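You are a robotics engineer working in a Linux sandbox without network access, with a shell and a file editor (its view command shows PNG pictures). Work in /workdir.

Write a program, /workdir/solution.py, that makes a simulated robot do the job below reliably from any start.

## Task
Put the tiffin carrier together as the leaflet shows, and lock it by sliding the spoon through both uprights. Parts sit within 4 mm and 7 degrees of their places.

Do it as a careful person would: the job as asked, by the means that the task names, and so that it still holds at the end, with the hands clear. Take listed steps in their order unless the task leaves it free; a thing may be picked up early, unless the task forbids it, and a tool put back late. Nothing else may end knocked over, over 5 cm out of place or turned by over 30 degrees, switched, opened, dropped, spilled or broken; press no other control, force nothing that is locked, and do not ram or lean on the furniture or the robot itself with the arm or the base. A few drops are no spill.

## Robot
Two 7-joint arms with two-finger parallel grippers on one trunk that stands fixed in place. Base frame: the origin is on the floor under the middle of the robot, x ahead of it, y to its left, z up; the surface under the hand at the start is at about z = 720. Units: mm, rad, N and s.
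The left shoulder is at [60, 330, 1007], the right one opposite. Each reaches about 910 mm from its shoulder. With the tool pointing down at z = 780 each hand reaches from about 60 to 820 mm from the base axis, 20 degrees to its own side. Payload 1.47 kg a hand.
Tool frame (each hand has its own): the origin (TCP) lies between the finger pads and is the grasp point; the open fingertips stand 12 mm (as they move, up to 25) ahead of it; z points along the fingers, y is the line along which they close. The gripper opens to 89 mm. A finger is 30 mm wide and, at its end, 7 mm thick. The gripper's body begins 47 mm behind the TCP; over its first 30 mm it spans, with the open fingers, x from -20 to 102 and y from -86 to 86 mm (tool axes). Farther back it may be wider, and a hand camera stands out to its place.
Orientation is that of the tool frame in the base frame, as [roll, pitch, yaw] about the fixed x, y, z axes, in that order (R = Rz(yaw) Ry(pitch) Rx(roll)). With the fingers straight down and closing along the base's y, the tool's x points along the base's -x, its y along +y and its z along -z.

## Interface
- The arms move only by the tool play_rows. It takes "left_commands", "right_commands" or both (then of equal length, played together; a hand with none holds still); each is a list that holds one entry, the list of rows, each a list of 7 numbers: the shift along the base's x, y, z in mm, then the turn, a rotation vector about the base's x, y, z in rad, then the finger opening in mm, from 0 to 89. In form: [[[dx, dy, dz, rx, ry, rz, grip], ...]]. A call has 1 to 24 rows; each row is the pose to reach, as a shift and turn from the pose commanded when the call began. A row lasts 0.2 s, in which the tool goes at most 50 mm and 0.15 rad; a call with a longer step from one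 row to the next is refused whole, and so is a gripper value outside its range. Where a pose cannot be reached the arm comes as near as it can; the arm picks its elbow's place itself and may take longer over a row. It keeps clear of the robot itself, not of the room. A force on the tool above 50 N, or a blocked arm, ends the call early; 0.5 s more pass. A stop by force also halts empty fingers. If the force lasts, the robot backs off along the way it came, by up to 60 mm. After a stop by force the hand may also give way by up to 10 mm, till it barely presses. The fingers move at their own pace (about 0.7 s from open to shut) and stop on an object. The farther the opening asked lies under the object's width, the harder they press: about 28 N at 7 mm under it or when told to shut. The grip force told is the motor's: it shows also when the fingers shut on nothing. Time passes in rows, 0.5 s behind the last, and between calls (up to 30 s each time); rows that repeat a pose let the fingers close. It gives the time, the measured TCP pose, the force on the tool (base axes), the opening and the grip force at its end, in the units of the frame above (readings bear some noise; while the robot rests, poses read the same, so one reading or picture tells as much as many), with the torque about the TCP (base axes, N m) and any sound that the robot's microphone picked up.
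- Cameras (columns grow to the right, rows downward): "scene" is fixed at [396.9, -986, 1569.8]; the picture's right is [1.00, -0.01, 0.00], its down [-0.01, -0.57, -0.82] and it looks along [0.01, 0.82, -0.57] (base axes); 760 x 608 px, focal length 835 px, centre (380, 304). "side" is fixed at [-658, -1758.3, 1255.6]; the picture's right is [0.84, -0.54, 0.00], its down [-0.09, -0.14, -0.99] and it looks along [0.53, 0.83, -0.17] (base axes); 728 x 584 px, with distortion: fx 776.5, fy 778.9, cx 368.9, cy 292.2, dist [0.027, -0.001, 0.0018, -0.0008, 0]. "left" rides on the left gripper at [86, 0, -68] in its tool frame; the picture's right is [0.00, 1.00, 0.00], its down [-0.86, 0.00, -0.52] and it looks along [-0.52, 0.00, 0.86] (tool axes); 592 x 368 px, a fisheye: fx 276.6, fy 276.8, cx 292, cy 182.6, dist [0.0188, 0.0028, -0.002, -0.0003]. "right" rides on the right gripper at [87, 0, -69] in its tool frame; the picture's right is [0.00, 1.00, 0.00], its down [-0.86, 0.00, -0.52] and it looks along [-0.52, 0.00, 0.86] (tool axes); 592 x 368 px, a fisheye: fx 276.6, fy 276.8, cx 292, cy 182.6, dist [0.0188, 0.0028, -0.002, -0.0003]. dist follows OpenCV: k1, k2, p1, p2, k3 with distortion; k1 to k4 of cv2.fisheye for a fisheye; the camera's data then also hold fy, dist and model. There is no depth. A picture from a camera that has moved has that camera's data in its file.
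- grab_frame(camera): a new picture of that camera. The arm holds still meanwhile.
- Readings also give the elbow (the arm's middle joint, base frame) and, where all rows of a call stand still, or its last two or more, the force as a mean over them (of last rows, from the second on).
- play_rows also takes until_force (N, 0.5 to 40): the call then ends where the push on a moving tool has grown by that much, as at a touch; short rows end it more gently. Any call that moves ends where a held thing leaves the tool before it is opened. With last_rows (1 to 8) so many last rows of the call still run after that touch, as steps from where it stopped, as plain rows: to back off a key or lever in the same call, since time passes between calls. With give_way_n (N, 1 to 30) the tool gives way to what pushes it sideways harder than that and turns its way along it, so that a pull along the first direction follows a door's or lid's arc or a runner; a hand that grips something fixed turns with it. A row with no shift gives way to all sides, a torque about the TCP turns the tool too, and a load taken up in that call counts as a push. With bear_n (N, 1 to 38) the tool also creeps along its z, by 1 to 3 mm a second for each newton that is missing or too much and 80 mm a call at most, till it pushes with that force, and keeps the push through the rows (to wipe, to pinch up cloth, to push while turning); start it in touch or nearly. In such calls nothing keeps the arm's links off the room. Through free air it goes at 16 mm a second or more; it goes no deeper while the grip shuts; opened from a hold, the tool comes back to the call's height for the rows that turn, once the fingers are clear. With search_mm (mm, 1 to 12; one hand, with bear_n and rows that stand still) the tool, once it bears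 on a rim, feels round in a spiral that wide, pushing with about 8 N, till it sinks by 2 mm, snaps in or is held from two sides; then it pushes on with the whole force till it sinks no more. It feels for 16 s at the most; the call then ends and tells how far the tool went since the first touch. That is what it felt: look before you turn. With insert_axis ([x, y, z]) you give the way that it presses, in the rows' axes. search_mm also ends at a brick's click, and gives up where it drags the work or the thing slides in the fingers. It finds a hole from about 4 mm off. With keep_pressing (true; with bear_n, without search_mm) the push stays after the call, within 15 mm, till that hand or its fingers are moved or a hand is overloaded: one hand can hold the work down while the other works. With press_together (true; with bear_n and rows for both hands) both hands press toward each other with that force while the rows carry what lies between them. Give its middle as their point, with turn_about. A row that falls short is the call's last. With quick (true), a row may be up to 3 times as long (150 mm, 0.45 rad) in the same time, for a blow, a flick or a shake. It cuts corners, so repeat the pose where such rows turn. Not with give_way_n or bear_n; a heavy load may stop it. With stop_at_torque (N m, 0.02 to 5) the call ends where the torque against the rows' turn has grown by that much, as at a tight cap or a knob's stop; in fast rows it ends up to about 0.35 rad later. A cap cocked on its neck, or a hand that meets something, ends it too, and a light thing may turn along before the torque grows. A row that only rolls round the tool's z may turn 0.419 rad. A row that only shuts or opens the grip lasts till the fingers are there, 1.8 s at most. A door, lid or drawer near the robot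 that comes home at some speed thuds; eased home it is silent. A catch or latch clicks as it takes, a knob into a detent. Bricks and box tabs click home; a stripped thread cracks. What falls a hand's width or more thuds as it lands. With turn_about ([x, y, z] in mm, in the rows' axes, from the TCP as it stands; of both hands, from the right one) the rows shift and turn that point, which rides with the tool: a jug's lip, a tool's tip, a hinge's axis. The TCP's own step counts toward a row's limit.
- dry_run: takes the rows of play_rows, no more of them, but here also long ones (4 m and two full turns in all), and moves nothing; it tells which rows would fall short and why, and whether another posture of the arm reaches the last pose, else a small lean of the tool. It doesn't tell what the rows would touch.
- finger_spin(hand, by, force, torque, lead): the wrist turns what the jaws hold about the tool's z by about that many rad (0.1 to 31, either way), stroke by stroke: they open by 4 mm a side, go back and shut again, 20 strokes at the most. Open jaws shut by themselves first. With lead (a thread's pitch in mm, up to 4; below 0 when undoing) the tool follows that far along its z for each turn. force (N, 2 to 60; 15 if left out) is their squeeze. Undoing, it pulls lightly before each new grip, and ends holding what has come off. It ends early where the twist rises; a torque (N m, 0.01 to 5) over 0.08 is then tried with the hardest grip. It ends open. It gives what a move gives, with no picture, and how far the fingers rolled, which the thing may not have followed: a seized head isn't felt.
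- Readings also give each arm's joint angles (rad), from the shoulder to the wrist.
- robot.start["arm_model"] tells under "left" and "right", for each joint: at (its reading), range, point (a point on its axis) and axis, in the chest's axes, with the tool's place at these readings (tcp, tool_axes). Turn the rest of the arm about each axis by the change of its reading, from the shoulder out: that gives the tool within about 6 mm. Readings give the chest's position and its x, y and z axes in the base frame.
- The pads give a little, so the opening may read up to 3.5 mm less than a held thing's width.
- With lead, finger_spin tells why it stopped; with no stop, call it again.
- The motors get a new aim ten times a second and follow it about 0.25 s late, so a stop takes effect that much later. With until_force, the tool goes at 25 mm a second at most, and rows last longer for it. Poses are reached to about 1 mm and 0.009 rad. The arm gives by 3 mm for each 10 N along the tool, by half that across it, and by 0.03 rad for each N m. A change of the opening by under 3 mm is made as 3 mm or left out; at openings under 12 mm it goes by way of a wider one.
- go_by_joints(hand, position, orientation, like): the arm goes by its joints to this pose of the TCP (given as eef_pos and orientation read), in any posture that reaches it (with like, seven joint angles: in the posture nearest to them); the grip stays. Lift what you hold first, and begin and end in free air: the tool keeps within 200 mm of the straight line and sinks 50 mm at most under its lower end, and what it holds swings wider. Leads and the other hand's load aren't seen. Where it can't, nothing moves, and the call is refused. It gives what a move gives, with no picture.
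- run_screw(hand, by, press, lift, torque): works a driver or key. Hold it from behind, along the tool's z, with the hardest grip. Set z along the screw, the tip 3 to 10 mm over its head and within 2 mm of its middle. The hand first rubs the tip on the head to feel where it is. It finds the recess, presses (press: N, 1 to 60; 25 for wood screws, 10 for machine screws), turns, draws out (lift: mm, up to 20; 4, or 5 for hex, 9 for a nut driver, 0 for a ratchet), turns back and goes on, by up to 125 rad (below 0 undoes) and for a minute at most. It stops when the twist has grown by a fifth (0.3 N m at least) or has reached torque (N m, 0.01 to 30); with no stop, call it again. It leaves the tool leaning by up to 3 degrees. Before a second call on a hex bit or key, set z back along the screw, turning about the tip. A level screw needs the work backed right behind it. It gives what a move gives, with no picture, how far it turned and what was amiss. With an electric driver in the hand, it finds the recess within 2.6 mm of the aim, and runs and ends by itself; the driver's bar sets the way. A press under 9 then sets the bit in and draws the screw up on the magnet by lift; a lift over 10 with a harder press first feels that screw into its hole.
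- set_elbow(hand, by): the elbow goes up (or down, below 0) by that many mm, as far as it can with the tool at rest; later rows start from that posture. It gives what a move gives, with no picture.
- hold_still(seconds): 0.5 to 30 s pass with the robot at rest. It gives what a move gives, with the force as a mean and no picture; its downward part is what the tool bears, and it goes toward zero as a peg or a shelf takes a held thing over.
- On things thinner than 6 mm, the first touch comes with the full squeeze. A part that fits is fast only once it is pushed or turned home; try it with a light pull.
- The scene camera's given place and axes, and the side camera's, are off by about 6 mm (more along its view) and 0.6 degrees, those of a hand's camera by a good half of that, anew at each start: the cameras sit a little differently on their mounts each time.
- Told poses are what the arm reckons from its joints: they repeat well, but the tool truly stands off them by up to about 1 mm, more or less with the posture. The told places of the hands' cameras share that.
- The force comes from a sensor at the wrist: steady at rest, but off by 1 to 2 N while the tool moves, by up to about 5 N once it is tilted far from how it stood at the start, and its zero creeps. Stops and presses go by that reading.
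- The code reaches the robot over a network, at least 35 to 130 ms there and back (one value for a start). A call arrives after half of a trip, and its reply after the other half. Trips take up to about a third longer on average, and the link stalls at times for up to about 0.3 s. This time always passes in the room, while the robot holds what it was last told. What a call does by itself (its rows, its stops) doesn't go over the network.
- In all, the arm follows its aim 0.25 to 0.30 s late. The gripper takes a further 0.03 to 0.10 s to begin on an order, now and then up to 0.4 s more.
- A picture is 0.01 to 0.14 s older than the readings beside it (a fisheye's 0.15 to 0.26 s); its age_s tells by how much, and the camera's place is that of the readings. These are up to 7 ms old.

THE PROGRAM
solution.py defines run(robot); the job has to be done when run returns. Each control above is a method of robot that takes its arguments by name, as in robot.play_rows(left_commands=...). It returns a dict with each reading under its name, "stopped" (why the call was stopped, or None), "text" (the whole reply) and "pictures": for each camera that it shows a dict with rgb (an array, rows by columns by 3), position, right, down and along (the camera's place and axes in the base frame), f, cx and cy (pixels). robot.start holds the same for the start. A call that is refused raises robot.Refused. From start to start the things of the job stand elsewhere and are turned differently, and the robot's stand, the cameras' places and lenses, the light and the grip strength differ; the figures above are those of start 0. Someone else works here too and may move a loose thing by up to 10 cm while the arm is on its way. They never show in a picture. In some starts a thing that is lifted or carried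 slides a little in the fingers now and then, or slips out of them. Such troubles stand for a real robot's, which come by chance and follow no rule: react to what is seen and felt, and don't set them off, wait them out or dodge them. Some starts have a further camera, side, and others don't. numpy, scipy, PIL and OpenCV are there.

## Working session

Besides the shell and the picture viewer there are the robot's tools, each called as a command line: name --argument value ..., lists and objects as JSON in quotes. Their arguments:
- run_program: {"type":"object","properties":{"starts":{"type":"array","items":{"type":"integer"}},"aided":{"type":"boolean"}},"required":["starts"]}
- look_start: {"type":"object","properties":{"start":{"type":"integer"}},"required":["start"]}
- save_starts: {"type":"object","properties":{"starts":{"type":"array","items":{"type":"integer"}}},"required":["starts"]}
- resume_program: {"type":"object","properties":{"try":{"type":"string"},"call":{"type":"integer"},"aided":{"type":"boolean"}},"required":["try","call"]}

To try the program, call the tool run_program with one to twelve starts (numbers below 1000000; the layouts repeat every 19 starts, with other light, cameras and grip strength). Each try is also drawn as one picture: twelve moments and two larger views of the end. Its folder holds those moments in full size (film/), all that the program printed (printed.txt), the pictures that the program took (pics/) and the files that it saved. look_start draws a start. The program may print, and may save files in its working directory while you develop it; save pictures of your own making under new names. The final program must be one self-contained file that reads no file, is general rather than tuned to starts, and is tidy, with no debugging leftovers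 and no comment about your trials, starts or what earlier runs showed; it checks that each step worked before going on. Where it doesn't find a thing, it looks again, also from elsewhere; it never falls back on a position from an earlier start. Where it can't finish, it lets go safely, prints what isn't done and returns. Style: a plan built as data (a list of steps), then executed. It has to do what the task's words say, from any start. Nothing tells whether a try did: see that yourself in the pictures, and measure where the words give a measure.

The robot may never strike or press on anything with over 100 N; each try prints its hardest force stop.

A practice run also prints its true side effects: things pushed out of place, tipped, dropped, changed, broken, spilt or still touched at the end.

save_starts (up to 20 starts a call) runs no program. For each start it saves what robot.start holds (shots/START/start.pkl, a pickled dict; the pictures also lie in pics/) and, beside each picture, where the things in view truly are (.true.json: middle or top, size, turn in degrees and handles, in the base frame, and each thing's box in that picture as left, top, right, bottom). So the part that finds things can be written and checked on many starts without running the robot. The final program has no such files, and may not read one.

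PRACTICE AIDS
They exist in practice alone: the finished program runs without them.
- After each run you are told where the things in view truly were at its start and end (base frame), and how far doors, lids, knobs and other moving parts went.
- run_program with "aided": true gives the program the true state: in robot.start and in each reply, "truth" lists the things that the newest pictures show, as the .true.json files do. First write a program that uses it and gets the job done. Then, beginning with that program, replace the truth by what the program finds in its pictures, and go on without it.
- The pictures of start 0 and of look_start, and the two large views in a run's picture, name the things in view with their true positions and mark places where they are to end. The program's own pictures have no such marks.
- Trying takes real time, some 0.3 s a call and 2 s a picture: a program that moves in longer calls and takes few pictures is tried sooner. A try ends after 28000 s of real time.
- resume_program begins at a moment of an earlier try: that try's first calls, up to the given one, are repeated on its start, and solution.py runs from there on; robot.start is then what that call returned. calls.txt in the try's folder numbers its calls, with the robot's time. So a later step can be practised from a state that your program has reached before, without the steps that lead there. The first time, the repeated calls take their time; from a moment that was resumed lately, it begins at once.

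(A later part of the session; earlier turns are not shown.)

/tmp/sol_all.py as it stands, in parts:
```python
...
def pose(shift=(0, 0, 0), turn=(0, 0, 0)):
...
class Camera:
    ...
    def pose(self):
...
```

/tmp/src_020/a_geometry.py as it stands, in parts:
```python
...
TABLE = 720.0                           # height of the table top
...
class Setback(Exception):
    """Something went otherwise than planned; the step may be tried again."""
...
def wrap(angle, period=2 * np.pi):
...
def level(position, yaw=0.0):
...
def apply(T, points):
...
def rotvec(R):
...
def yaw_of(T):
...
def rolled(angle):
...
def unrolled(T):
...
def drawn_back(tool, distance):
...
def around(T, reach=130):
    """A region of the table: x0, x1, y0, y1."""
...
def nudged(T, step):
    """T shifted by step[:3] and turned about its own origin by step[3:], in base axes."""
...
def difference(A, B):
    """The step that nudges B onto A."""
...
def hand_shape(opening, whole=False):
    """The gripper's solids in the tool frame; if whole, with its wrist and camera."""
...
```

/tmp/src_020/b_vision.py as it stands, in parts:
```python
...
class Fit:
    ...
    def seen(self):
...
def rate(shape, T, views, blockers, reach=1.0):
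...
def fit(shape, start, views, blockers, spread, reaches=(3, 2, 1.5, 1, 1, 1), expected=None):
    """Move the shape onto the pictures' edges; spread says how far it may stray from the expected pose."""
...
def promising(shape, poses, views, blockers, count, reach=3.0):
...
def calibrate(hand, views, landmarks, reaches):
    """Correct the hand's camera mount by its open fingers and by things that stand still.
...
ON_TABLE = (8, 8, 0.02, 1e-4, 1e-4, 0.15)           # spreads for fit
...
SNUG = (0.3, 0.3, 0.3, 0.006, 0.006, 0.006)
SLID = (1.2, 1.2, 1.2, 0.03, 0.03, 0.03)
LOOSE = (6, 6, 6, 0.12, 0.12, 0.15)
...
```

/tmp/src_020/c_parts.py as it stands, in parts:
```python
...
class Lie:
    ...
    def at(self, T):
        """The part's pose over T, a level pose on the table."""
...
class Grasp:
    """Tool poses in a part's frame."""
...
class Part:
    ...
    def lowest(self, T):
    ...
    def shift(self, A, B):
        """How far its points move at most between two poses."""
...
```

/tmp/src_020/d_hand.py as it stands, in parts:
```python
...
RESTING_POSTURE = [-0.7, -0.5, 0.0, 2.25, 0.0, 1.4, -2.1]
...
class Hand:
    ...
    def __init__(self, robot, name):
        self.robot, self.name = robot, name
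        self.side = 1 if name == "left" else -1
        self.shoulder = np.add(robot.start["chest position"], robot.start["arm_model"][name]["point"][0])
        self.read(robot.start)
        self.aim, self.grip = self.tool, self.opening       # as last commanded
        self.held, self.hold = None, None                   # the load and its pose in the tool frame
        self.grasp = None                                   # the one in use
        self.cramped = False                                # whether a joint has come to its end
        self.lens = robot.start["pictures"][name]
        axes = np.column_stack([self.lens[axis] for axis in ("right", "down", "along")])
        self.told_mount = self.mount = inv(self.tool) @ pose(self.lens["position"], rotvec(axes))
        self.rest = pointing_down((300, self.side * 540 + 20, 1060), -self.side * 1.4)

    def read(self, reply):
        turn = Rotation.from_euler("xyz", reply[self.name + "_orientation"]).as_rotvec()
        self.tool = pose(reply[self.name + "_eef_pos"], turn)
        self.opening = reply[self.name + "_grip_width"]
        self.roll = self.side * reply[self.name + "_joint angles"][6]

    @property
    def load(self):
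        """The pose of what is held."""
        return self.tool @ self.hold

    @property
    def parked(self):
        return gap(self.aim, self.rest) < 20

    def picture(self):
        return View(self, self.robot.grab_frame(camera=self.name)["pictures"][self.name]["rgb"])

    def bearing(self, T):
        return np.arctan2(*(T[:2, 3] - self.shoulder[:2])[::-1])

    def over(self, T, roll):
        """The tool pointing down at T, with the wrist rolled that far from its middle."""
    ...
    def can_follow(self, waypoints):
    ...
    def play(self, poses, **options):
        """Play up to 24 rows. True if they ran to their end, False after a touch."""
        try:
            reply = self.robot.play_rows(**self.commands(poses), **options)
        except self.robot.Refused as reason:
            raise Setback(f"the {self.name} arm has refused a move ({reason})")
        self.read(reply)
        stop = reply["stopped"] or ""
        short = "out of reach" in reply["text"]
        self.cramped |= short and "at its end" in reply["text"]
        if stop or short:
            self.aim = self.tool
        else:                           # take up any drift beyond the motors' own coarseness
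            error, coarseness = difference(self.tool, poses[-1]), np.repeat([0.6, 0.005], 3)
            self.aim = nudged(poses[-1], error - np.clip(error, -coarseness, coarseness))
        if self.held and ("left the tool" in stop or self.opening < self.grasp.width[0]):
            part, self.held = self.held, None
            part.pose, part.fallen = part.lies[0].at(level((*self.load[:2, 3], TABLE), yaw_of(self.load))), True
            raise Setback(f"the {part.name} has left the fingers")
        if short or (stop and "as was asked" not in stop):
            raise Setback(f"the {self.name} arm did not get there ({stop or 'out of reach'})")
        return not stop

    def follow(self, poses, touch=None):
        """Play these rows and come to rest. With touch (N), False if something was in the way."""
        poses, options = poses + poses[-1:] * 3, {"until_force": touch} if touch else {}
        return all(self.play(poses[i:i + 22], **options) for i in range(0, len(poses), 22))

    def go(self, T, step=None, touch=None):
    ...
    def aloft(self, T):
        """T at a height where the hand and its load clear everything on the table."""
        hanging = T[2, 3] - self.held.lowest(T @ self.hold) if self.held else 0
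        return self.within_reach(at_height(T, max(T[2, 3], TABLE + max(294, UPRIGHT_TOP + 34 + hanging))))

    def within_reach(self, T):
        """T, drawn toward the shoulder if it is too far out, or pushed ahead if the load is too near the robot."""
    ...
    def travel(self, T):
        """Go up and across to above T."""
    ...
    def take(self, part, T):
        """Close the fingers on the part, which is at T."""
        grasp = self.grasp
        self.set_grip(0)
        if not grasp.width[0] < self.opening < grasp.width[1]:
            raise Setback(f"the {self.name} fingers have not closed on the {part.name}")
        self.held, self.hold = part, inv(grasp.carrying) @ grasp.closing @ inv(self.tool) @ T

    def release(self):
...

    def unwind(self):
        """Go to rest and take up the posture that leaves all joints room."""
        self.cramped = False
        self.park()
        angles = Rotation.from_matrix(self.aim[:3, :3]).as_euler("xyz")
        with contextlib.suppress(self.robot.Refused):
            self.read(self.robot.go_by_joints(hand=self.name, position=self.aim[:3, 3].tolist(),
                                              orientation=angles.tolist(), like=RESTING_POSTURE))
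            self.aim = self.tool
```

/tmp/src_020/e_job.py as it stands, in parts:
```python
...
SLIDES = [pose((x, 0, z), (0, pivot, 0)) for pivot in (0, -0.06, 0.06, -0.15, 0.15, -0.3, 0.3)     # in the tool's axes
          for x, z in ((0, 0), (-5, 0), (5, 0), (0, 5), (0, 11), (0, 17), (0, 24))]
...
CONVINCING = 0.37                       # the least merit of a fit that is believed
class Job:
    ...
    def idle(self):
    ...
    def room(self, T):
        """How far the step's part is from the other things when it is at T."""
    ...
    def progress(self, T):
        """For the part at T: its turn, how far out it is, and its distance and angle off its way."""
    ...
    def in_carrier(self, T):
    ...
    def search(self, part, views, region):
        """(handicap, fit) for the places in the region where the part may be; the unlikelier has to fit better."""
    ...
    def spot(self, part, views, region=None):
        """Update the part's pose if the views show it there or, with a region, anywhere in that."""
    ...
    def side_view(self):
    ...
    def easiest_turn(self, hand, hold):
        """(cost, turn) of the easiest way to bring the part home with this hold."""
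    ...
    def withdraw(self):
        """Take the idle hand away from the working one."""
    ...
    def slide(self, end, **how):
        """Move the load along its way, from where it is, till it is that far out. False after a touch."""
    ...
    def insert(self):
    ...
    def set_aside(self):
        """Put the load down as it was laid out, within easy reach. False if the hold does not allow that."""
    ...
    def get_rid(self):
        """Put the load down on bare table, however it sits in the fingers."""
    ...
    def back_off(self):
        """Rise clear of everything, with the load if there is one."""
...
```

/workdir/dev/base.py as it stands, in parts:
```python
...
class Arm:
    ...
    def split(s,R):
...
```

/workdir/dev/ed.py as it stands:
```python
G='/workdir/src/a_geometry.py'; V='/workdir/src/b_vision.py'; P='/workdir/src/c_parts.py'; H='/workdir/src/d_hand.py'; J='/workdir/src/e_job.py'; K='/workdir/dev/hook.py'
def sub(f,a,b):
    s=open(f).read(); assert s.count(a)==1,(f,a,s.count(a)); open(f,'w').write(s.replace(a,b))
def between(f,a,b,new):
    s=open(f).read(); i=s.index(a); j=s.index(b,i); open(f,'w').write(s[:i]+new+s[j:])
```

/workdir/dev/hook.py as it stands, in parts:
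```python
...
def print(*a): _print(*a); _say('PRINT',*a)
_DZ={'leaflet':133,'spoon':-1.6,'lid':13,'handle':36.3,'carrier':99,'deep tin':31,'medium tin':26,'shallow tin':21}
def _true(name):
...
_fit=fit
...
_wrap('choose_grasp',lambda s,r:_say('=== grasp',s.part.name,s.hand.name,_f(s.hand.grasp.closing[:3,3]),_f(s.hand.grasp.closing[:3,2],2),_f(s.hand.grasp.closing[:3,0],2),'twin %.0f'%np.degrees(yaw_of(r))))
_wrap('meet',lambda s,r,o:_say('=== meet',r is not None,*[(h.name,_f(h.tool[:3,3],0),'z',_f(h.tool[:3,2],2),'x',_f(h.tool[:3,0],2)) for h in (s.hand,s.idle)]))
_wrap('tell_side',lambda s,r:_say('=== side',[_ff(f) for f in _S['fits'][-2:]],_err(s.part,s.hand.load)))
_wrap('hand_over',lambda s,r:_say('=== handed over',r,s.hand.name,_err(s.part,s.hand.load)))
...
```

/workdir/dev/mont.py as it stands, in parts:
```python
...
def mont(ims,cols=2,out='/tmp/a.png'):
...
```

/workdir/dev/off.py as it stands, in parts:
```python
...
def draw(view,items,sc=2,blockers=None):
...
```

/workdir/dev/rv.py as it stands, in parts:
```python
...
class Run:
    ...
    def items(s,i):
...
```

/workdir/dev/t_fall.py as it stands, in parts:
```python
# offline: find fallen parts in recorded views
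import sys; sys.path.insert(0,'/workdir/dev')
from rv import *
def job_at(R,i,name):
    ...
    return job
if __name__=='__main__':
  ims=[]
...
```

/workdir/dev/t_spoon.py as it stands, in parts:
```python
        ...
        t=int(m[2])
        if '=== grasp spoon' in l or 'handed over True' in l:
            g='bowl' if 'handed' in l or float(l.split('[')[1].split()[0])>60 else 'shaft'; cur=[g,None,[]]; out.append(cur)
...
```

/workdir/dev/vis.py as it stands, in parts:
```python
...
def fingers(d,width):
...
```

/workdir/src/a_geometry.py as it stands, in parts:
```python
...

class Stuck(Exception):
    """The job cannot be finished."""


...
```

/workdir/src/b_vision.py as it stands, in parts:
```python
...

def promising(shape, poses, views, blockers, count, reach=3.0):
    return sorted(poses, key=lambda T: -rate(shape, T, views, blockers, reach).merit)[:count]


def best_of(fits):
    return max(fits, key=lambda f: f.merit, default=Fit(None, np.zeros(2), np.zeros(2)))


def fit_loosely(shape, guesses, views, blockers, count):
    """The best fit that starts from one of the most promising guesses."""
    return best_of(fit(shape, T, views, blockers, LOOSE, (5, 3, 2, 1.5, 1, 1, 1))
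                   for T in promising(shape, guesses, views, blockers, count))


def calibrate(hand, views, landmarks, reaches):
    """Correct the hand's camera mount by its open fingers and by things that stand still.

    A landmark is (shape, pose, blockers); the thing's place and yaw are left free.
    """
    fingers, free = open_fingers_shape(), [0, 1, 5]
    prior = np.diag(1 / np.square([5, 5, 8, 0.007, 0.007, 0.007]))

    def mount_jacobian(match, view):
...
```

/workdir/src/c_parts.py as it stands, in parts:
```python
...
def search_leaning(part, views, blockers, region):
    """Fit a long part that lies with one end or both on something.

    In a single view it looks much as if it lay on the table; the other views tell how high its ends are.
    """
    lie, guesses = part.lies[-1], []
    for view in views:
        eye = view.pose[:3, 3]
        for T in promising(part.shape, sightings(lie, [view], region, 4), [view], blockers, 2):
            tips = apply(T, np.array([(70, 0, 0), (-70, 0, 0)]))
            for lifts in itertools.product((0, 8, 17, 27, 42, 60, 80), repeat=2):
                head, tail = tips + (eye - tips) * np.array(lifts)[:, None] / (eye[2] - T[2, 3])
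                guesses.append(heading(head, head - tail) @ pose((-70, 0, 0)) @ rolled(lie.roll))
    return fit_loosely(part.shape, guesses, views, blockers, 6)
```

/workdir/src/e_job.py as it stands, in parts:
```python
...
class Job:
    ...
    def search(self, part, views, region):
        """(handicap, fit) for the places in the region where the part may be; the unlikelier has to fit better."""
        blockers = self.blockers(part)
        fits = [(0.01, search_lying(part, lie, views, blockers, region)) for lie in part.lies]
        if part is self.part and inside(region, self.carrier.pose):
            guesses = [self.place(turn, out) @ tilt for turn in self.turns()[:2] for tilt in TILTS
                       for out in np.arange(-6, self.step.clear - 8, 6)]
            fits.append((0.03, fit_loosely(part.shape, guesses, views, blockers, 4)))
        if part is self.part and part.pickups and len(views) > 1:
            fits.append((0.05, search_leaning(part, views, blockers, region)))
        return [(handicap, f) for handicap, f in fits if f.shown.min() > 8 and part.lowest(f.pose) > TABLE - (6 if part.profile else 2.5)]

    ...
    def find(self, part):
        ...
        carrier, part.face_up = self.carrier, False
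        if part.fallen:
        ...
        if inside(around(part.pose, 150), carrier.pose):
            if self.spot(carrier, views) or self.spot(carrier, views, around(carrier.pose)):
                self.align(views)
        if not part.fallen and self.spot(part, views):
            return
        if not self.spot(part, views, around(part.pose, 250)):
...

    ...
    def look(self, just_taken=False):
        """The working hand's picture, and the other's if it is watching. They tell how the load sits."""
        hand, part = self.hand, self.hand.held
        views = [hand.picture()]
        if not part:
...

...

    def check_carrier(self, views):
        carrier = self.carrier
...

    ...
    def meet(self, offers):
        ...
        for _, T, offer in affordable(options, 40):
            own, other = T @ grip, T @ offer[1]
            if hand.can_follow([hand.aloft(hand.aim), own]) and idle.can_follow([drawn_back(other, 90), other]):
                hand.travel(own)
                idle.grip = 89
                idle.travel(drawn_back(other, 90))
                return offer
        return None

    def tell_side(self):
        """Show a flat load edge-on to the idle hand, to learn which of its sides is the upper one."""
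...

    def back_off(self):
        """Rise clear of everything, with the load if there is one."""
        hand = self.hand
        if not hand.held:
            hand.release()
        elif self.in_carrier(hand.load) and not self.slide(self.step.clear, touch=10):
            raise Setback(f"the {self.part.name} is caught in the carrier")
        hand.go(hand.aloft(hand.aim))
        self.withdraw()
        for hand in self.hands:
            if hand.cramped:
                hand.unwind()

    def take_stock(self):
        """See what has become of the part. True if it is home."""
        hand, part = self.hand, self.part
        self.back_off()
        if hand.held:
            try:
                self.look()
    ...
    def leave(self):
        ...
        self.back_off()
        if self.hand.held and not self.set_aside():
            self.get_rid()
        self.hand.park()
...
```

```bash
cd /workdir && cat > /tmp/e1.py <<'EOF'
from ed import *
# --- exceptions
sub(G,'''class Stuck(Exception):''','''class OutOfReach(Setback):
    """An arm has fallen short of the pose that was asked."""


class Stuck(Exception):''')
# --- evidence
sub(V,'''    @property
    def best_share(self):''','''    @property
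    def evidence(self):
        """Like merit, but it counts for less where most of the thing would be hidden."""
        return self.seen * (self.merit - 0.25)

    @property
    def best_share(self):''')
between(V,'def promising(','def calibrate(','''def promising(shape, poses, views, blockers, count, reach=3.0, by="merit"):
    return sorted(poses, key=lambda T: -getattr(rate(shape, T, views, blockers, reach), by))[:count]


def best_of(fits, by="merit"):
    return max(fits, key=lambda f: getattr(f, by), default=Fit(None, np.zeros(2), np.zeros(2)))


def fit_loosely(shape, guesses, views, blockers, count, by="merit"):
    """The best fit that starts from one of the most promising guesses."""
    return best_of((fit(shape, T, views, blockers, LOOSE, (5, 3, 2, 1.5, 1, 1, 1))
                    for T in promising(shape, guesses, views, blockers, count, by=by)), by)


''')
# --- hand
sub(H,'''        self.grasp = None                                   # the one in use
        self.cramped = False                                # whether a joint has come to its end
''','''        self.cant = 0.0                                     # a flat load's roll, which the hold leaves out
        self.grasp = None                                   # the one in use
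        self.cramped = False                                # whether the arm's posture has hindered a move
''')
sub(H,'''    @property
    def parked(self):''','''    @property
    def awry(self):
        """Whether the load has turned over between the fingers."""
        return bool(self.held) and self.opening < self.grasp.width[0]

    @property
    def parked(self):''')
between(H,'''        self.read(reply)
        stop = reply''','''    def follow(''','''        was_awry = self.awry
        self.read(reply)
        stop = reply["stopped"] or ""
        short = "out of reach" in reply["text"]
        self.cramped |= short and "stretched" not in reply["text"]
        if stop or short:
            self.aim = self.tool
        else:                           # take up any drift beyond the motors' own coarseness
            error, coarseness = difference(self.tool, poses[-1]), np.repeat([0.6, 0.005], 3)
            self.aim = nudged(poses[-1], error - np.clip(error, -coarseness, coarseness))
        if self.held and ("left the tool" in stop or self.opening < min(self.grasp.width[0], 1.5)):
            part, self.held = self.held, None
            part.pose, part.fallen = part.lies[0].at(level((*self.load[:2, 3], TABLE), yaw_of(self.load))), True
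            raise Setback(f"the {part.name} has left the fingers")
        if self.awry and not was_awry:
            raise Setback(f"the {self.held.name} has turned over in the fingers")
        if short:
            raise OutOfReach(f"the {self.name} arm has fallen short")
        if stop and "as was asked" not in stop:
            raise Setback(f"the {self.name} arm was stopped ({stop})")
        return not stop

''')
sub(H,'''        hanging = T[2, 3] - self.held.lowest(T @ self.hold) if self.held else 0
''','''        hanging = T[2, 3] - self.held.lowest(T @ self.hold) if self.held else 0
        if self.awry:
            hanging = np.ptp(self.held.bulk, axis=0).max()
''')
sub(H,'''        self.held, self.hold = part, inv(grasp.carrying) @ grasp.closing @ inv(self.tool) @ T
''','''        self.held, self.hold, self.cant = part, inv(grasp.carrying) @ grasp.closing @ inv(self.tool) @ T, 0.0

    def note_hold(self, T):
        """The load has been seen at T."""
        self.hold = seen = inv(self.tool) @ T
        if self.held.profile:
            self.hold = unrolled(seen) @ rolled(np.pi * (seen[2, 2] < 0))
            self.cant = rotvec(inv(self.hold) @ seen)[0]
''')
s=open(H).read(); i=s.index('    def unwind(self):')
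open(H,'w').write(s[:i]+'''    def unwind(self):
        """Go to the side, with a load no farther than the table, and take up the posture that leaves all joints room."""
        place = self.aloft(self.over(level((400, self.side * 300, 1080)), -self.side * 2.1)) if self.held else self.rest
        with contextlib.suppress(OutOfReach):
            self.travel(place)
        angles = Rotation.from_matrix(place[:3, :3]).as_euler("xyz")
        with contextlib.suppress(self.robot.Refused):
            self.read(self.robot.go_by_joints(hand=self.name, position=place[:3, 3].tolist(),
                                              orientation=angles.tolist(), like=RESTING_POSTURE))
            self.aim = self.tool
        self.cramped = False
''')
# --- job
sub(J,'''            if self.spot(carrier, views) or self.spot(carrier, views, around(carrier.pose)):
                self.align(views)
''','''            if not self.spot(carrier, views):
                self.spot(carrier, views, around(carrier.pose))
''')
between(J,'''        hand, part = self.hand, self.hand.held
        views = [hand.picture()]''','''    def check_carrier''','''        views = [self.hand.picture()]
        if self.hand.held:
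            views += [] if self.idle.parked else [self.side_view()]
            self.measure_hold(views, just_taken)
        return views

    def measure_hold(self, views, just_taken):
        hand, part, watched = self.hand, self.hand.held, len(views) > 1
        blockers, hold = self.blockers(part), hand.hold @ rolled(hand.cant)
        kept = fit(part.shape, hand.tool @ hold, views, blockers, SLID if just_taken or watched else SNUG, (2, 1.5, 1, 1))
        slid = fit_loosely(part.shape, [hand.tool @ slide @ hold for slide in SLIDES], views, blockers, 3, "evidence")
        has_slid = slid.merit > CONVINCING and slid.evidence > kept.evidence + (0.01 if watched else 0.1) * kept.seen
        best = slid if has_slid else kept
        if hand.awry or best.best_share < 0.27:
            raise Setback(f"the {part.name} cannot be made out in the fingers")
        if just_taken or watched or part.shift(hand.tool @ hold, best.pose) > 2.5:
            hand.note_hold(best.pose)
        for view in views:
            view.load = [(part.shape, hand.load)]

    def align(self, views):
        """Refine the carrier's pose by all of its edges, then by the frame's own."""
        carrier, blockers, reaches = self.carrier, self.blockers(self.carrier), (1.5, 1, 1, 1)
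        carrier.pose = fit(carrier.shape, carrier.pose, views, blockers, ON_TABLE, reaches).pose
        stack = [(carrier.shape, carrier.pose)]
        frame = fit(self.frame.shape, carrier.pose, views, lambda view: blockers(view) + stack, ON_TABLE, reaches)
        if frame.seen > 120:
            carrier.pose = frame.pose

''')
sub(J,'''            own, other = T @ grip, T @ offer[1]
            if hand.can_follow([hand.aloft(hand.aim), own]) and idle.can_follow([drawn_back(other, 90), other]):
                hand.travel(own)
                idle.grip = 89
                idle.travel(drawn_back(other, 90))
                return offer
''','''            own, other = T @ grip, T @ offer[1]
            if not hand.can_follow([hand.aloft(hand.aim), own]):
                continue
            hand.travel(own)
            if idle.can_follow([drawn_back(other, 90), other]):
                idle.grip = 89
                idle.travel(drawn_back(other, 90))
                return offer
''')
sub(J,'''        self.align(views)
        return turn, views
''','''        cost, turn = self.easiest_turn(hand, hand.hold)
        if cost == np.inf:
            raise Setback(f"the {self.part.name} has slid too far to be brought home")
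        return turn, views
''')
between(J,'''    def back_off(self):''','''    def take_stock''','''    def back_off(self):
        """Rise clear of everything, with the load if there is one."""
        hand = self.hand
        if not hand.held:
            hand.release()
        elif self.in_carrier(hand.load):
            with contextlib.suppress(OutOfReach):
                self.slide(self.step.clear, touch=10)
            if self.progress(hand.load)[1] < self.step.stops[0] - 2:
                raise Setback(f"the {self.part.name} is caught in the carrier")
        with contextlib.suppress(OutOfReach):
            hand.go(hand.aloft(hand.aim))
        with contextlib.suppress(OutOfReach):
            self.withdraw()
        for hand in (self.idle, self.hand):
            if hand.cramped:
                hand.unwind()

''')
sub(J,'''        if self.hand.held and not self.set_aside():
            self.get_rid()''','''        if self.hand.held and (self.hand.awry or not self.set_aside()):
            self.get_rid()''')
EOF
PYTHONPATH=dev:$PYTHONPATH python /tmp/e1.py
cat > dev/t_replay.py <<'EOF'
# replay the measuring of the hold over recorded views; prints errors against the truth
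import sys,re; sys.path.insert(0,'/workdir/dev')
from t_fall import *
DZ={'spoon':-1.6,'lid':13,'handle':36.3,'deep tin':31,'medium tin':26,'shallow tin':21}
def episodes(f,names):
    eps=[]; cur=None; step=None
    for l in open(f):
        if 'STEP' in l: step=l.split('STEP ')[1].strip()
        if '=== grasp' in l or 'handed over True' in l or '=== side' in l or '=== meet' in l: cur=None
        m=re.search(r'hold \[([\d, ]+)\] (.*?) kept .* err \[(\S+) (\S+) (\S+)\] yaw (\S+)',l)
        if m and step in names:
            if cur is None: cur=[]; eps.append((step,cur))
            cur.append((list(map(int,m[1].split(','))),[float(m[k]) for k in (3,4,5,6)]))
    return eps
def replay(R,step,ep,verbose=False):
    out=[]; job=job_at(R,ep[0][0][0],step); r=R.rec[ep[0][0][0]]; hand=job.hand; hold=r['hold']; cant=0.0
    hand.grasp=Grasp(None,None,0,0,(0,99)); part=job.part; R.parts[step]=part
    for k,(ids,old) in enumerate(ep):
        r=R.rec[ids[0]]; job.carrier.pose=r['carrier']
        if r['hand']!=hand.name: break
        for n,p in job.loose.items(): p.pose=r['loose'][n]
        views=[R.view(i) for i in ids]; job.idle.held=None; hand.hold,hand.cant=hold,cant
        for v in views: v.load=[(part.shape,hand.load)]
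        for v in views[1:]: v.own.append((hand_shape(hand.opening,whole=True),hand.tool))
        try: job.measure_hold(views,k==0); ok=True
        except Setback: ok=False
        hold,cant=hand.hold,hand.cant; t=[t for t in r['truth'] if step.split()[0] in t['name']]
        if not t: continue
        T=hand.load; e=np.r_[apply(T,np.array([0,0,DZ[step]]))-t[0]['centre'],np.degrees(wrap(yaw_of(T)-np.radians(t[0]['yaw']),part.period or 1e-9))]
        out.append((ids,ok,e,np.array(old),np.degrees(cant),t[0]['tilt']))
        if verbose: print('  ',ids,ok,e,np.array(old),'cant %.0f tilt %s'%(np.degrees(cant),t[0]['tilt']),flush=True)
    return out
if __name__=='__main__':
    names=sys.argv[1].split(','); allr=[]
    for pat in sys.argv[2:]:
        for f in sorted(glob.glob(f'runs/{pat}*/log.txt')):
            R=Run(f.split('/')[1])
            for step,ep in episodes(f,names):
                o=replay(R,step,ep,len(sys.argv)==3 and '_' in pat)
                if not o: continue
                new=np.array([[norm(x[2][:3]),abs(x[2][3])] for x in o]); old=np.array([[norm(x[3][:3]),abs(x[3][3])] for x in o]); allr.append(np.c_[new,old,[len(x[0]) for x in o]])
                print(f[5:-8],step,o[0][0],len(o),'fails',sum(not x[1] for x in o),'max new',new.max(0),'old',old.max(0),'cant %.0f'%max(abs(x[4]) for x in o),flush=True)
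    a=np.vstack(allr)
    for n in (1,2):
        b=a[a[:,4]==n]
        if len(b): print(n,'views',len(b),'median',np.median(b,0),'90%',np.percentile(b,90,axis=0),'>4mm',(b[:,0]>4).sum(),(b[:,2]>4).sum())
EOF
python dev/t_replay.py spoon 020_start128
```

```text
   [63] True [-0.85 -0.32  0.39  0.28] [-0.8 -0.3  0.4  0.3] cant -0 tilt 0
   [64] True [-1.01  0.22  0.79 -0.51] [-1.   0.2  0.8 -0.5] cant -0 tilt 1
   [65] True [-1.01  0.12  1.19 -0.51] [-1.   0.1  1.2 -0.5] cant -0 tilt 1
020_start128 spoon [63] 3 fails 0 max new [1.56 0.51] old [1.57 0.5 ] cant 0
   [74] True [-0.17  1.52  1.4   0.51] [-0.2  1.5  1.4  0.5] cant 0 tilt 1
020_start128 spoon [74] 1 fails 0 max new [2.07 0.51] old [2.06 0.5 ] cant 0
   [83] True [-0.17  0.43  1.47  0.62] [-0.2  0.4  1.5  0.6] cant 0 tilt 1
020_start128 spoon [83] 1 fails 0 max new [1.54 0.62] old [1.57 0.6 ] cant 0
   [84, 85] True [-0.39 -0.31  1.48  0.33] [-0.3  0.2  1.1  0.3] cant 1 tilt 1
   [86, 87] True [-0.41  1.   -0.18  0.44] [-0.4  0.9 -0.   0.4] cant 1 tilt 1
020_start128 spoon [84, 85] 2 fails 0 max new [1.56 0.44] old [1.16 0.4 ] cant 1
   [89] True [-0.29  0.38  0.71 -0.25] [-0.1  0.6  0.8 -0.1] cant 0 tilt 1
   [90] True [-0.15  0.7   0.85  0.1 ] [0.1 0.7 0.9 0.2] cant 0 tilt 0
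   [91] True [-3.58 -1.27  0.39  0.14] [-3.6 -1.3  0.4  0.1] cant -4 tilt 5
   [93, 94] True [0.   0.41 0.93 0.13] [-0.1  0.3  0.9  0.2] cant -10 tilt 10
   [95, 96] True [-0.17  0.71  1.64 -0.32] [-0.6  0.4  0.5 -0.3] cant -11 tilt 10
   [97, 98] True [ 0.51  0.58  0.88 -0.19] [ 0.4  0.5  0.9 -0.1] cant -11 tilt 10
   [99, 100] True [  6.88 -11.17   6.74   9.79] [-4.3 12.7 -5.6 -9.1] cant -15 tilt 10
   [101, 102] True [-2.23 -1.81 -0.17  0.76] [ -8.4  15.5 -19.3  -9.1] cant -10 tilt 6
   [103] True [-3.48 -2.14  0.9   0.24] [ -9.5  16.6 -12.3 -11.5] cant -12 tilt 6
   [104] True [ -5.83  10.35 -11.01   6.98] [ 11.4 -15.5 -11.8 -11.4] cant -16 tilt 7
   [105] True [ -5.99  10.8  -11.58   6.95] [  9.2 -17.5 -11.5 -11.5] cant -16 tilt 7
   [106] True [ -5.8   10.63 -11.49   6.88] [ 14.1 -25.4  -9.5 -18.7] cant -16 tilt 7
   [107] True [ -5.15  10.36 -12.21   5.79] [  9.  -27.9  -6.5 -19.5] cant -16 tilt 3
   [108] True [ -4.47  10.15 -11.8    5.78] [  9.7 -28.1  -6.2 -19.5] cant -16 tilt 2
   [110, 111] True [ 6.21  4.2  -0.04 -0.56] [ 14.1 -18.3   6.9 -17.2] cant -13 tilt 2
   [112, 113] True [ 7.08  4.   -0.31 -1.13] [ 14.  -20.4  10.  -16.7] cant -13 tilt 7
   [114, 115] True [ 7.92  3.64 -1.49 -1.31] [ 13.6 -21.3   9.8 -17.3] cant -13 tilt 9
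   [116, 117] True [ 3.41  1.59  0.2  -0.19] [ 14.2 -14.4   8.8 -11.4] cant -13 tilt 9
   [118, 119] True [3.66 0.7  0.03 0.15] [ 10.6 -16.4   8.3 -10.1] cant -13 tilt 9
   [120, 121] True [ 1.99  0.52 -0.12 -0.44] [ 3.5 -4.6  2.  -2.7] cant -13 tilt 9
020_start128 spoon [89] 20 fails 0 max new [16.94  9.79] old [30.57 19.5 ] cant 16
   [131] True [-0.71  0.7  -2.13  0.67] [-0.7  0.7 -2.1  0.7] cant -0 tilt 180
020_start128 spoon [131] 1 fails 0 max new [2.36 0.67] old [2.32 0.7 ] cant 0
   [132, 133] True [ 0.76  3.17 -1.29 -1.18] [ 0.8  3.2 -1.3 -1.2] cant -1 tilt 135
020_start128 spoon [132, 133] 1 fails 0 max new [3.5  1.18] old [3.55 1.2 ] cant 1
   [134, 135] True [-1.18 -0.84 -0.44 -0.2 ] [-0.7 -1.  -0.4 -0.3] cant 2 tilt 90
   [136, 137] True [-1.26 -0.71 -0.55 -0.28] [-1.1 -0.8 -0.5 -0.3] cant 1 tilt 90
020_start128 spoon [134, 135] 2 fails 0 max new [1.54 0.28] old [1.45 0.3 ] cant 2
   [139] True [-0.52 -0.39 -1.16 -0.21] [-0.8 -0.5 -1.1 -0.3] cant -0 tilt 90
   [140] True [-0.24 -0.93 -0.68  0.23] [-0.4 -1.2 -0.7  0.1] cant -0 tilt 75
   [141] True [-0.14 -0.83 -0.68  0.23] [-0.3 -1.1 -0.7  0.1] cant -0 tilt 75
   [142] True [-1.14 -0.83 -0.68  0.23] [-1.3 -1.1 -0.7  0.1] cant -0 tilt 75
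   [143] True [-1.14 -0.83 -0.68  0.23] [-1.3 -1.1 -0.7  0.1] cant -0 tilt 75
   [144] True [-1.14 -0.83 -0.68  0.23] [-1.3 -1.1 -0.7  0.1] cant -0 tilt 75
   [145] True [-1.24 -0.83 -0.68  0.23] [-1.4 -1.1 -0.7  0.1] cant -0 tilt 75
   [146] True [-1.24 -0.93 -0.68  0.23] [-1.4 -1.2 -0.7  0.1] cant -0 tilt 75
   [147] True [-1.14 -0.83 -0.68  0.23] [-1.3 -1.1 -0.7  0.1] cant -0 tilt 75
   [148] True [-1.24 -0.93 -0.68  0.23] [-1.4 -1.2 -0.7  0.1] cant -0 tilt 75
   [149] True [-1.24 -0.93 -0.68  0.23] [-1.4 -1.2 -0.7  0.1] cant -0 tilt 75
   [150] True [-1.24 -0.83 -0.68  0.23] [-1.4 -1.1 -0.7  0.1] cant -0 tilt 75
   [151] True [-1.24 -0.93 -0.68  0.23] [-1.4 -1.2 -0.7  0.1] cant -0 tilt 75
   [152] True [-1.24 -0.83 -0.68  0.23] [-1.4 -1.1 -0.7  0.1] cant -0 tilt 75
   [153] True [-1.14 -0.83 -0.68  0.23] [-1.3 -1.1 -0.7  0.1] cant -0 tilt 75
   [154] True [-1.14 -0.83 -0.68  0.23] [-1.3 -1.1 -0.7  0.1] cant -0 tilt 75
   [155] True [-1.24 -0.83 -0.68  0.23] [-1.4 -1.1 -0.7  0.1] cant -0 tilt 75
   [156] True [-1.24 -0.93 -0.68  0.23] [-1.4 -1.2 -0.7  0.1] cant -0 tilt 75
   [157] True [-1.14 -0.83 -0.68  0.23] [-1.3 -1.1 -0.7  0.1] cant -0 tilt 75
   [158] True [-1.24 -0.93 -0.68  0.23] [-1.4 -1.2 -0.7  0.1] cant -0 tilt 75
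   [159] True [-1.14 -0.83 -0.68  0.23] [-1.3 -1.1 -0.7  0.1] cant -0 tilt 75
   [160] True [-1.24 -0.83 -0.68  0.23] [-1.4 -1.1 -0.7  0.1] cant -0 tilt 75
020_start128 spoon [139] 22 fails 0 max new [1.69 0.23] old [1.97 0.3 ] cant 0
1 views 37 median [1.64 0.23 1.91 0.1  1.  ] 90% [16.2   5.78 22.79 11.5   1.  ] >4mm 6 6
2 views 16 median [2.47 0.39 4.83 1.95 2.  ] 90% [ 8.49  1.24 26.41 16.95  2.  ] >4mm 4 8
```

```bash
cd /workdir && cat > /tmp/t1.py <<'EOF'
import sys; sys.path.insert(0,'/workdir/dev')
from t_replay import *
import sol_all
R=Run('020_start128'); eps=episodes('runs/020_start128/log.txt',['spoon']); step,ep=[e for e in eps if e[1][0][0]==[89]][0]
fits=[]; _fit=sol_all.fit
def f(shape,start,views,bl,*a,**k):
    r=_fit(shape,start,views,bl,*a,**k); fits.append((r,views,bl,start)); return r
sol_all.fit=f
replay(R,step,ep[:7])
ims=[]
for r,views,bl,start in fits[-4:]:
    print('%.2f %.1f'%(r.merit,r.evidence),r.shown,r.confirmed,r.pose[:3,3],np.degrees(Rotation.from_matrix(r.pose[:3,:3]).as_euler('xyz')))
    for v in views: q=rate(R.parts['spoon'].shape,r.pose,[v],bl); print('      ',q.shown,q.confirmed)
r,views,bl,_=fits[-4]
mont([draw(v,[(R.parts['spoon'].shape,q.pose)],2,bl)[60:600,300:1000] for q in (r,fits[-3][0]) for v in views],2)
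EOF
python /tmp/t1.py
```

```text
0.67 59.0 [104.35  36.68] [61.94 29.52] [408.1  132.99 897.79] [-10.46  -0.4   30.69]
       [ 8.66 30.5 ] [ 3.84 25.83]
       [95.69  6.18] [58.1   3.68]
0.48 36.9 [125.5   33.09] [47.97 22.41] [420.66 126.48 897.86] [-6.14 -0.74 41.85]
       [27.95 29.72] [ 5.55 20.83]
       [97.55  3.37] [42.42  1.58]
0.67 59.3 [103.08  36.63] [62.79 29.09] [407.48 132.76 897.65] [-10.35  -0.4   30.61]
       [ 8.61 30.43] [ 3.9  25.64]
       [94.47  6.19] [58.89  3.45]
0.61 62.1 [130.31  40.97] [71.76 29.38] [415.07 120.8  904.33] [-9.69  4.21 40.79]
       [31.55 32.07] [10.15 23.81]
       [98.75  8.9 ] [61.61  5.57]
```

View /tmp/a.png

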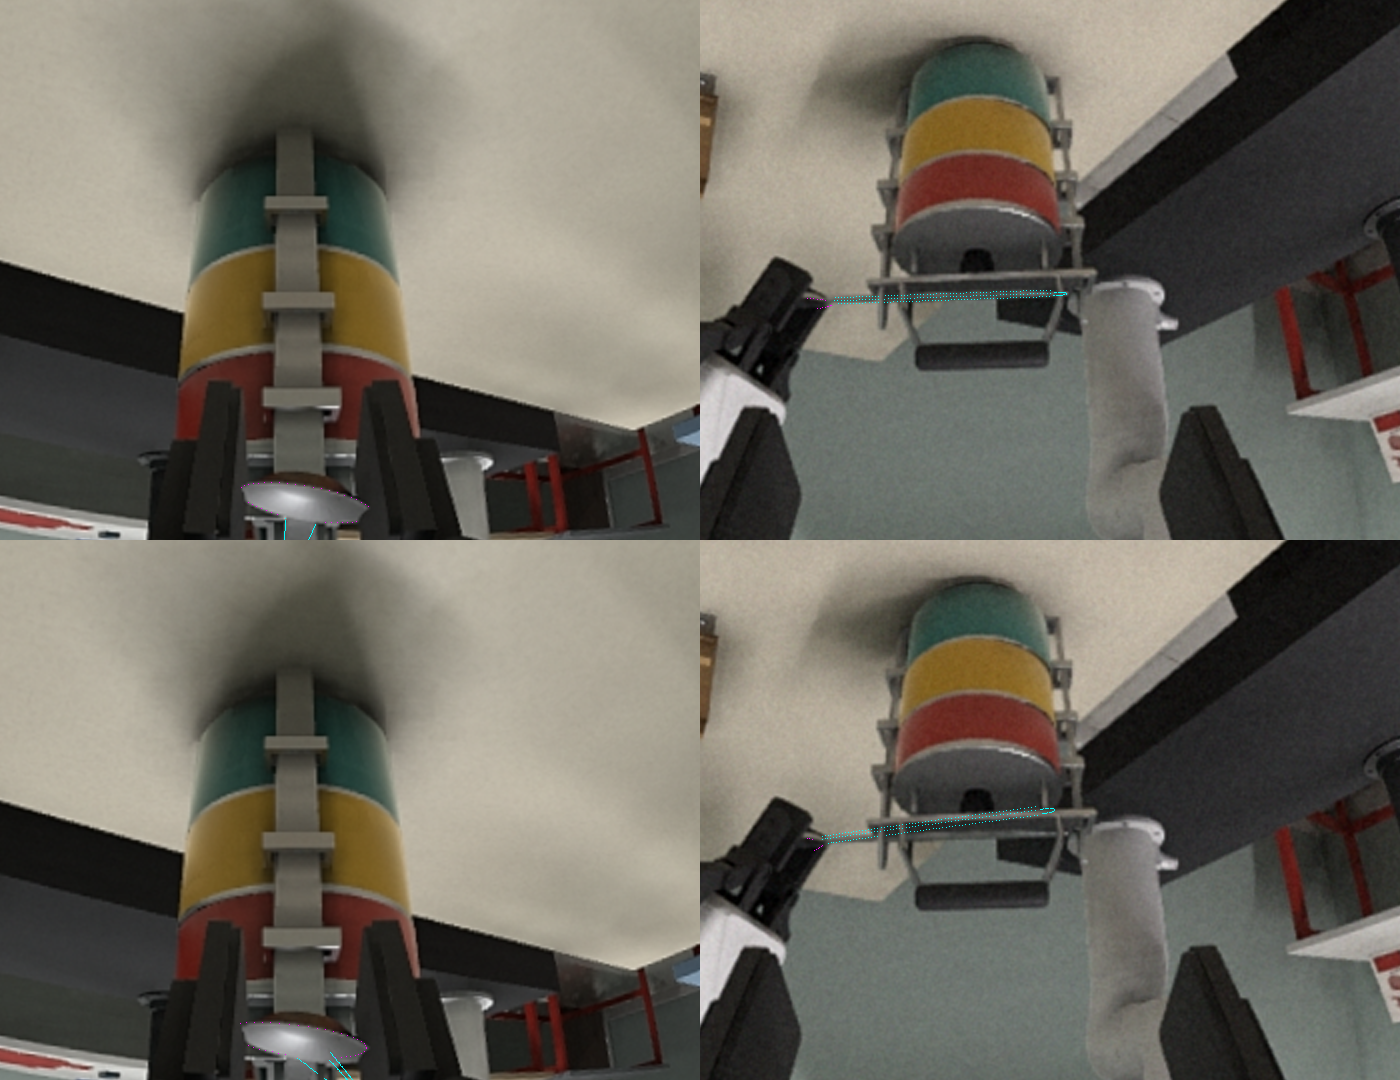

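```bash
cd /workdir && cat > /tmp/e2.py <<'EOF'
from ed import *
between(V,'def promising(','def calibrate(','''def promising(shape, poses, views, blockers, count, reach=3.0):
    return sorted(poses, key=lambda T: -rate(shape, T, views, blockers, reach).merit)[:count]


def best_of(fits):
    return max(fits, key=lambda f: f.merit, default=Fit(None, np.zeros(2), np.zeros(2)))


def loose_fits(shape, guesses, views, blockers, count):
    """Fits that start from so many of the most promising guesses."""
    return [fit(shape, T, views, blockers, LOOSE, (5, 3, 2, 1.5, 1, 1, 1))
            for T in promising(shape, guesses, views, blockers, count)]


''')
sub(P,'return fit_loosely(part.shape, guesses, views, blockers, 6)','return best_of(loose_fits(part.shape, guesses, views, blockers, 6))')
sub(J,'fit_loosely(part.shape, guesses, views, blockers, 4)','best_of(loose_fits(part.shape, guesses, views, blockers, 4))')
between(J,'        slid = fit_loosely(','        if hand.awry or best','''        slid = loose_fits(part.shape, [hand.tool @ slide @ hold for slide in SLIDES], views, blockers, 4)
        bar = max(kept.merit + (0.01 if watched else 0.1), CONVINCING)
        best = best_of([kept] + [f for f in slid if f.merit > bar and f.evidence > kept.evidence])
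''')
EOF
PYTHONPATH=dev:$PYTHONPATH python /tmp/e2.py && (python dev/t_replay.py spoon 020_start128 | sed -n 10,34p) && (timeout 560 python dev/t_replay.py spoon 016 020 > /tmp/r1.txt; cat /tmp/r1.txt)
```

```text
   [86, 87] True [-0.4   0.9  -0.06  0.43] [-0.4  0.9 -0.   0.4] cant 0 tilt 1
020_start128 spoon [84, 85] 2 fails 0 max new [1.11 0.43] old [1.16 0.4 ] cant 0
   [89] True [-0.29  0.38  0.71 -0.25] [-0.1  0.6  0.8 -0.1] cant 0 tilt 1
   [90] True [-0.15  0.7   0.85  0.1 ] [0.1 0.7 0.9 0.2] cant 0 tilt 0
   [91] True [-3.58 -1.27  0.39  0.14] [-3.6 -1.3  0.4  0.1] cant -4 tilt 5
   [93, 94] True [0.   0.41 0.93 0.13] [-0.1  0.3  0.9  0.2] cant -10 tilt 10
   [95, 96] True [-0.17  0.71  1.64 -0.32] [-0.6  0.4  0.5 -0.3] cant -11 tilt 10
   [97, 98] True [ 0.51  0.58  0.88 -0.19] [ 0.4  0.5  0.9 -0.1] cant -11 tilt 10
   [99, 100] True [ 0.11  0.99  0.19 -0.31] [-4.3 12.7 -5.6 -9.1] cant -10 tilt 10
   [101, 102] True [-0.67 -0.33 -0.16  0.61] [ -8.4  15.5 -19.3  -9.1] cant -11 tilt 6
   [103] True [-1.78 -0.66  1.07  0.27] [ -9.5  16.6 -12.3 -11.5] cant -12 tilt 6
   [104] True [ -7.19   8.55 -11.02   6.98] [ 11.4 -15.5 -11.8 -11.4] cant -16 tilt 7
   [105] True [ -7.35   9.   -11.6    6.94] [  9.2 -17.5 -11.5 -11.5] cant -16 tilt 7
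   [106] True [ -7.16   8.82 -11.5    6.87] [ 14.1 -25.4  -9.5 -18.7] cant -16 tilt 7
   [107] True [ -7.08   9.27 -11.15   6.65] [  9.  -27.9  -6.5 -19.5] cant -20 tilt 3
   [108] True [ -6.39   9.06 -10.74   6.64] [  9.7 -28.1  -6.2 -19.5] cant -20 tilt 2
   [110, 111] True [ 5.72  3.87 -0.04 -0.56] [ 14.1 -18.3   6.9 -17.2] cant -13 tilt 2
   [112, 113] True [ 6.45  3.62 -0.19 -1.1 ] [ 14.  -20.4  10.  -16.7] cant -13 tilt 7
   [114, 115] True [ 3.99  2.1  -1.29 -0.37] [ 13.6 -21.3   9.8 -17.3] cant -13 tilt 9
   [116, 117] True [ 3.56  1.91  0.02 -0.02] [ 14.2 -14.4   8.8 -11.4] cant -13 tilt 9
   [118, 119] True [ 3.84  0.85 -0.03  0.18] [ 10.6 -16.4   8.3 -10.1] cant -13 tilt 9
   [120, 121] True [ 2.03  0.54 -0.12 -0.45] [ 3.5 -4.6  2.  -2.7] cant -13 tilt 9
020_start128 spoon [89] 20 fails 0 max new [16.42  6.98] old [30.57 19.5 ] cant 20
   [131] True [-0.71  0.7  -2.13  0.67] [-0.7  0.7 -2.1  0.7] cant -0 tilt 180
020_start128 spoon [131] 1 fails 0 max new [2.36 0.67] old [2.32 0.7 ] cant 0
016_start101 spoon [63] 9 fails 0 max new [1.66 0.39] old [1.67 0.4 ] cant 1
016_start103 spoon [66] 9 fails 0 max new [2.7  0.43] old [2.7 0.4] cant 1
016_start112 spoon [71] 9 fails 0 max new [1.6  0.71] old [1.63 0.7 ] cant 3
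016_start113 spoon [63] 9 fails 0 max new [1.85 0.79] old [1.85 0.8 ] cant 0
016_start114 spoon [63] 9 fails 0 max new [1.72 0.76] old [1.71 0.8 ] cant 3
016_start115 spoon [69] 9 fails 0 max new [2.57 0.56] old [2.6 0.6] cant 1
016_start116 spoon [72] 1 fails 0 max new [0.51 0.14] old [0.46 0.1 ] cant 0
016_start116 spoon [81] 1 fails 0 max new [2.14 0.28] old [2.2 0.3] cant 0
016_start116 spoon [90] 1 fails 0 max new [4.56 0.26] old [4.53 0.3 ] cant 0
016_start116 spoon [91, 92] 1 fails 0 max new [2.64 0.91] old [7.1 2.7] cant 4
016_start116 spoon [93, 94] 2 fails 0 max new [25.02 17.  ] old [24.98 17.  ] cant 9
016_start116 spoon [98] 4 fails 0 max new [3.38 0.73] old [3.57 0.7 ] cant 17
016_start116 spoon [112] 1 fails 0 max new [1.89 0.5 ] old [1.9 0.5] cant 0
016_start116 spoon [113, 114] 1 fails 0 max new [1.03 0.56] old [0.99 0.6 ] cant 4
016_start116 spoon [123] 1 fails 0 max new [1.51 0.04] old [1.53 0.  ] cant 0
016_start116 spoon [124, 125] 1 fails 0 max new [0.63 0.07] old [0.68 0.1 ] cant 0
016_start116 spoon [134] 1 fails 0 max new [0.59 0.25] old [0.61 0.3 ] cant 0
016_start116 spoon [143] 1 fails 0 max new [0.63 0.06] old [0.64 0.1 ] cant 0
016_start116 spoon [152] 1 fails 0 max new [1.47 0.  ] old [1.49 0.  ] cant 0
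016_start116 spoon [153, 154] 1 fails 0 max new [0.89 0.81] old [0.91 0.8 ] cant 0
016_start117 spoon [78] 9 fails 0 max new [4.91 0.65] old [4.91 0.6 ] cant 0
016_start117 spoon [98] 1 fails 0 max new [1.83 0.84] old [1.83 0.8 ] cant 1
016_start118 spoon [84] 9 fails 0 max new [3.72 0.45] old [3.75 0.5 ] cant 2
016_start119 spoon [69] 9 fails 0 max new [2.65 0.51] old [2.58 0.5 ] cant 9
016_start121 spoon [63] 9 fails 0 max new [7.92 0.73] old [7.97 0.7 ] cant 2
020_start101 spoon [63] 9 fails 0 max new [1.95 0.5 ] old [1.94 0.5 ] cant 1
020_start116 spoon [66] 9 fails 0 max new [1.5  0.48] old [1.56 0.5 ] cant 1
020_start120 spoon [72] 9 fails 0 max new [2.05 0.45] old [2.09 0.4 ] cant 0
020_start122 spoon [72] 1 fails 0 max new [0.49 0.25] old [0.52 0.2 ] cant 0
020_start122 spoon [81] 1 fails 0 max new [1.56 0.05] old [1.56 0.  ] cant 0
020_start122 spoon [82, 83] 1 fails 0 max new [2.02 1.56] old [1.99 1.6 ] cant 2
020_start122 spoon [88] 9 fails 0 max new [1.91 0.56] old [1.93 0.6 ] cant 1
020_start123 spoon [63] 9 fails 0 max new [2.9  0.63] old [2.86 0.6 ] cant 1
020_start124 spoon [66] 4 fails 0 max new [2.92 0.47] old [2.91 0.5 ] cant 7
020_start124 spoon [74] 10 fails 0 max new [3.96 0.68] old [15.91  1.  ] cant 20
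020_start125 spoon [98] 24 fails 0 max new [1.44 0.49] old [1.82 1.  ] cant 7
020_start126 spoon [63] 9 fails 0 max new [1.5  0.85] old [1.48 0.9 ] cant 1
020_start127 spoon [66] 9 fails 0 max new [2.2 0.4] old [2.21 0.4 ] cant 2
020_start128 spoon [63] 3 fails 0 max new [1.56 0.51] old [1.57 0.5 ] cant 0
020_start128 spoon [74] 1 fails 0 max new [2.07 0.51] old [2.06 0.5 ] cant 0
020_start128 spoon [83] 1 fails 0 max new [1.54 0.62] old [1.57 0.6 ] cant 0
020_start128 spoon [84, 85] 2 fails 0 max new [1.11 0.43] old [1.16 0.4 ] cant 0
020_start128 spoon [89] 20 fails 0 max new [16.42  6.98] old [30.57 19.5 ] cant 20
020_start128 spoon [131] 1 fails 0 max new [2.36 0.67] old [2.32 0.7 ] cant 0
020_start128 spoon [132, 133] 1 fails 0 max new [3.5  1.18] old [3.55 1.2 ] cant 1
020_start128 spoon [134, 135] 2 fails 0 max new [1.46 0.31] old [1.45 0.3 ] cant 0
020_start128 spoon [139] 22 fails 0 max new [1.69 0.23] old [1.97 0.3 ] cant 0
020_start129 spoon [63] 9 fails 0 max new [2.24 0.32] old [2.26 0.3 ] cant 1
020_start130 spoon [63] 9 fails 0 max new [1.64 0.29] old [1.67 0.4 ] cant 1
1 views 130 median [1.4  0.24 1.45 0.2  1.  ] 90% [2.95 0.51 3.96 0.7  1.  ] >4mm 8 12
2 views 154 median [1.12 0.28 1.12 0.3  2.  ] 90% [2.79 0.63 3.56 0.8  2.  ] >4mm 5 14
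```

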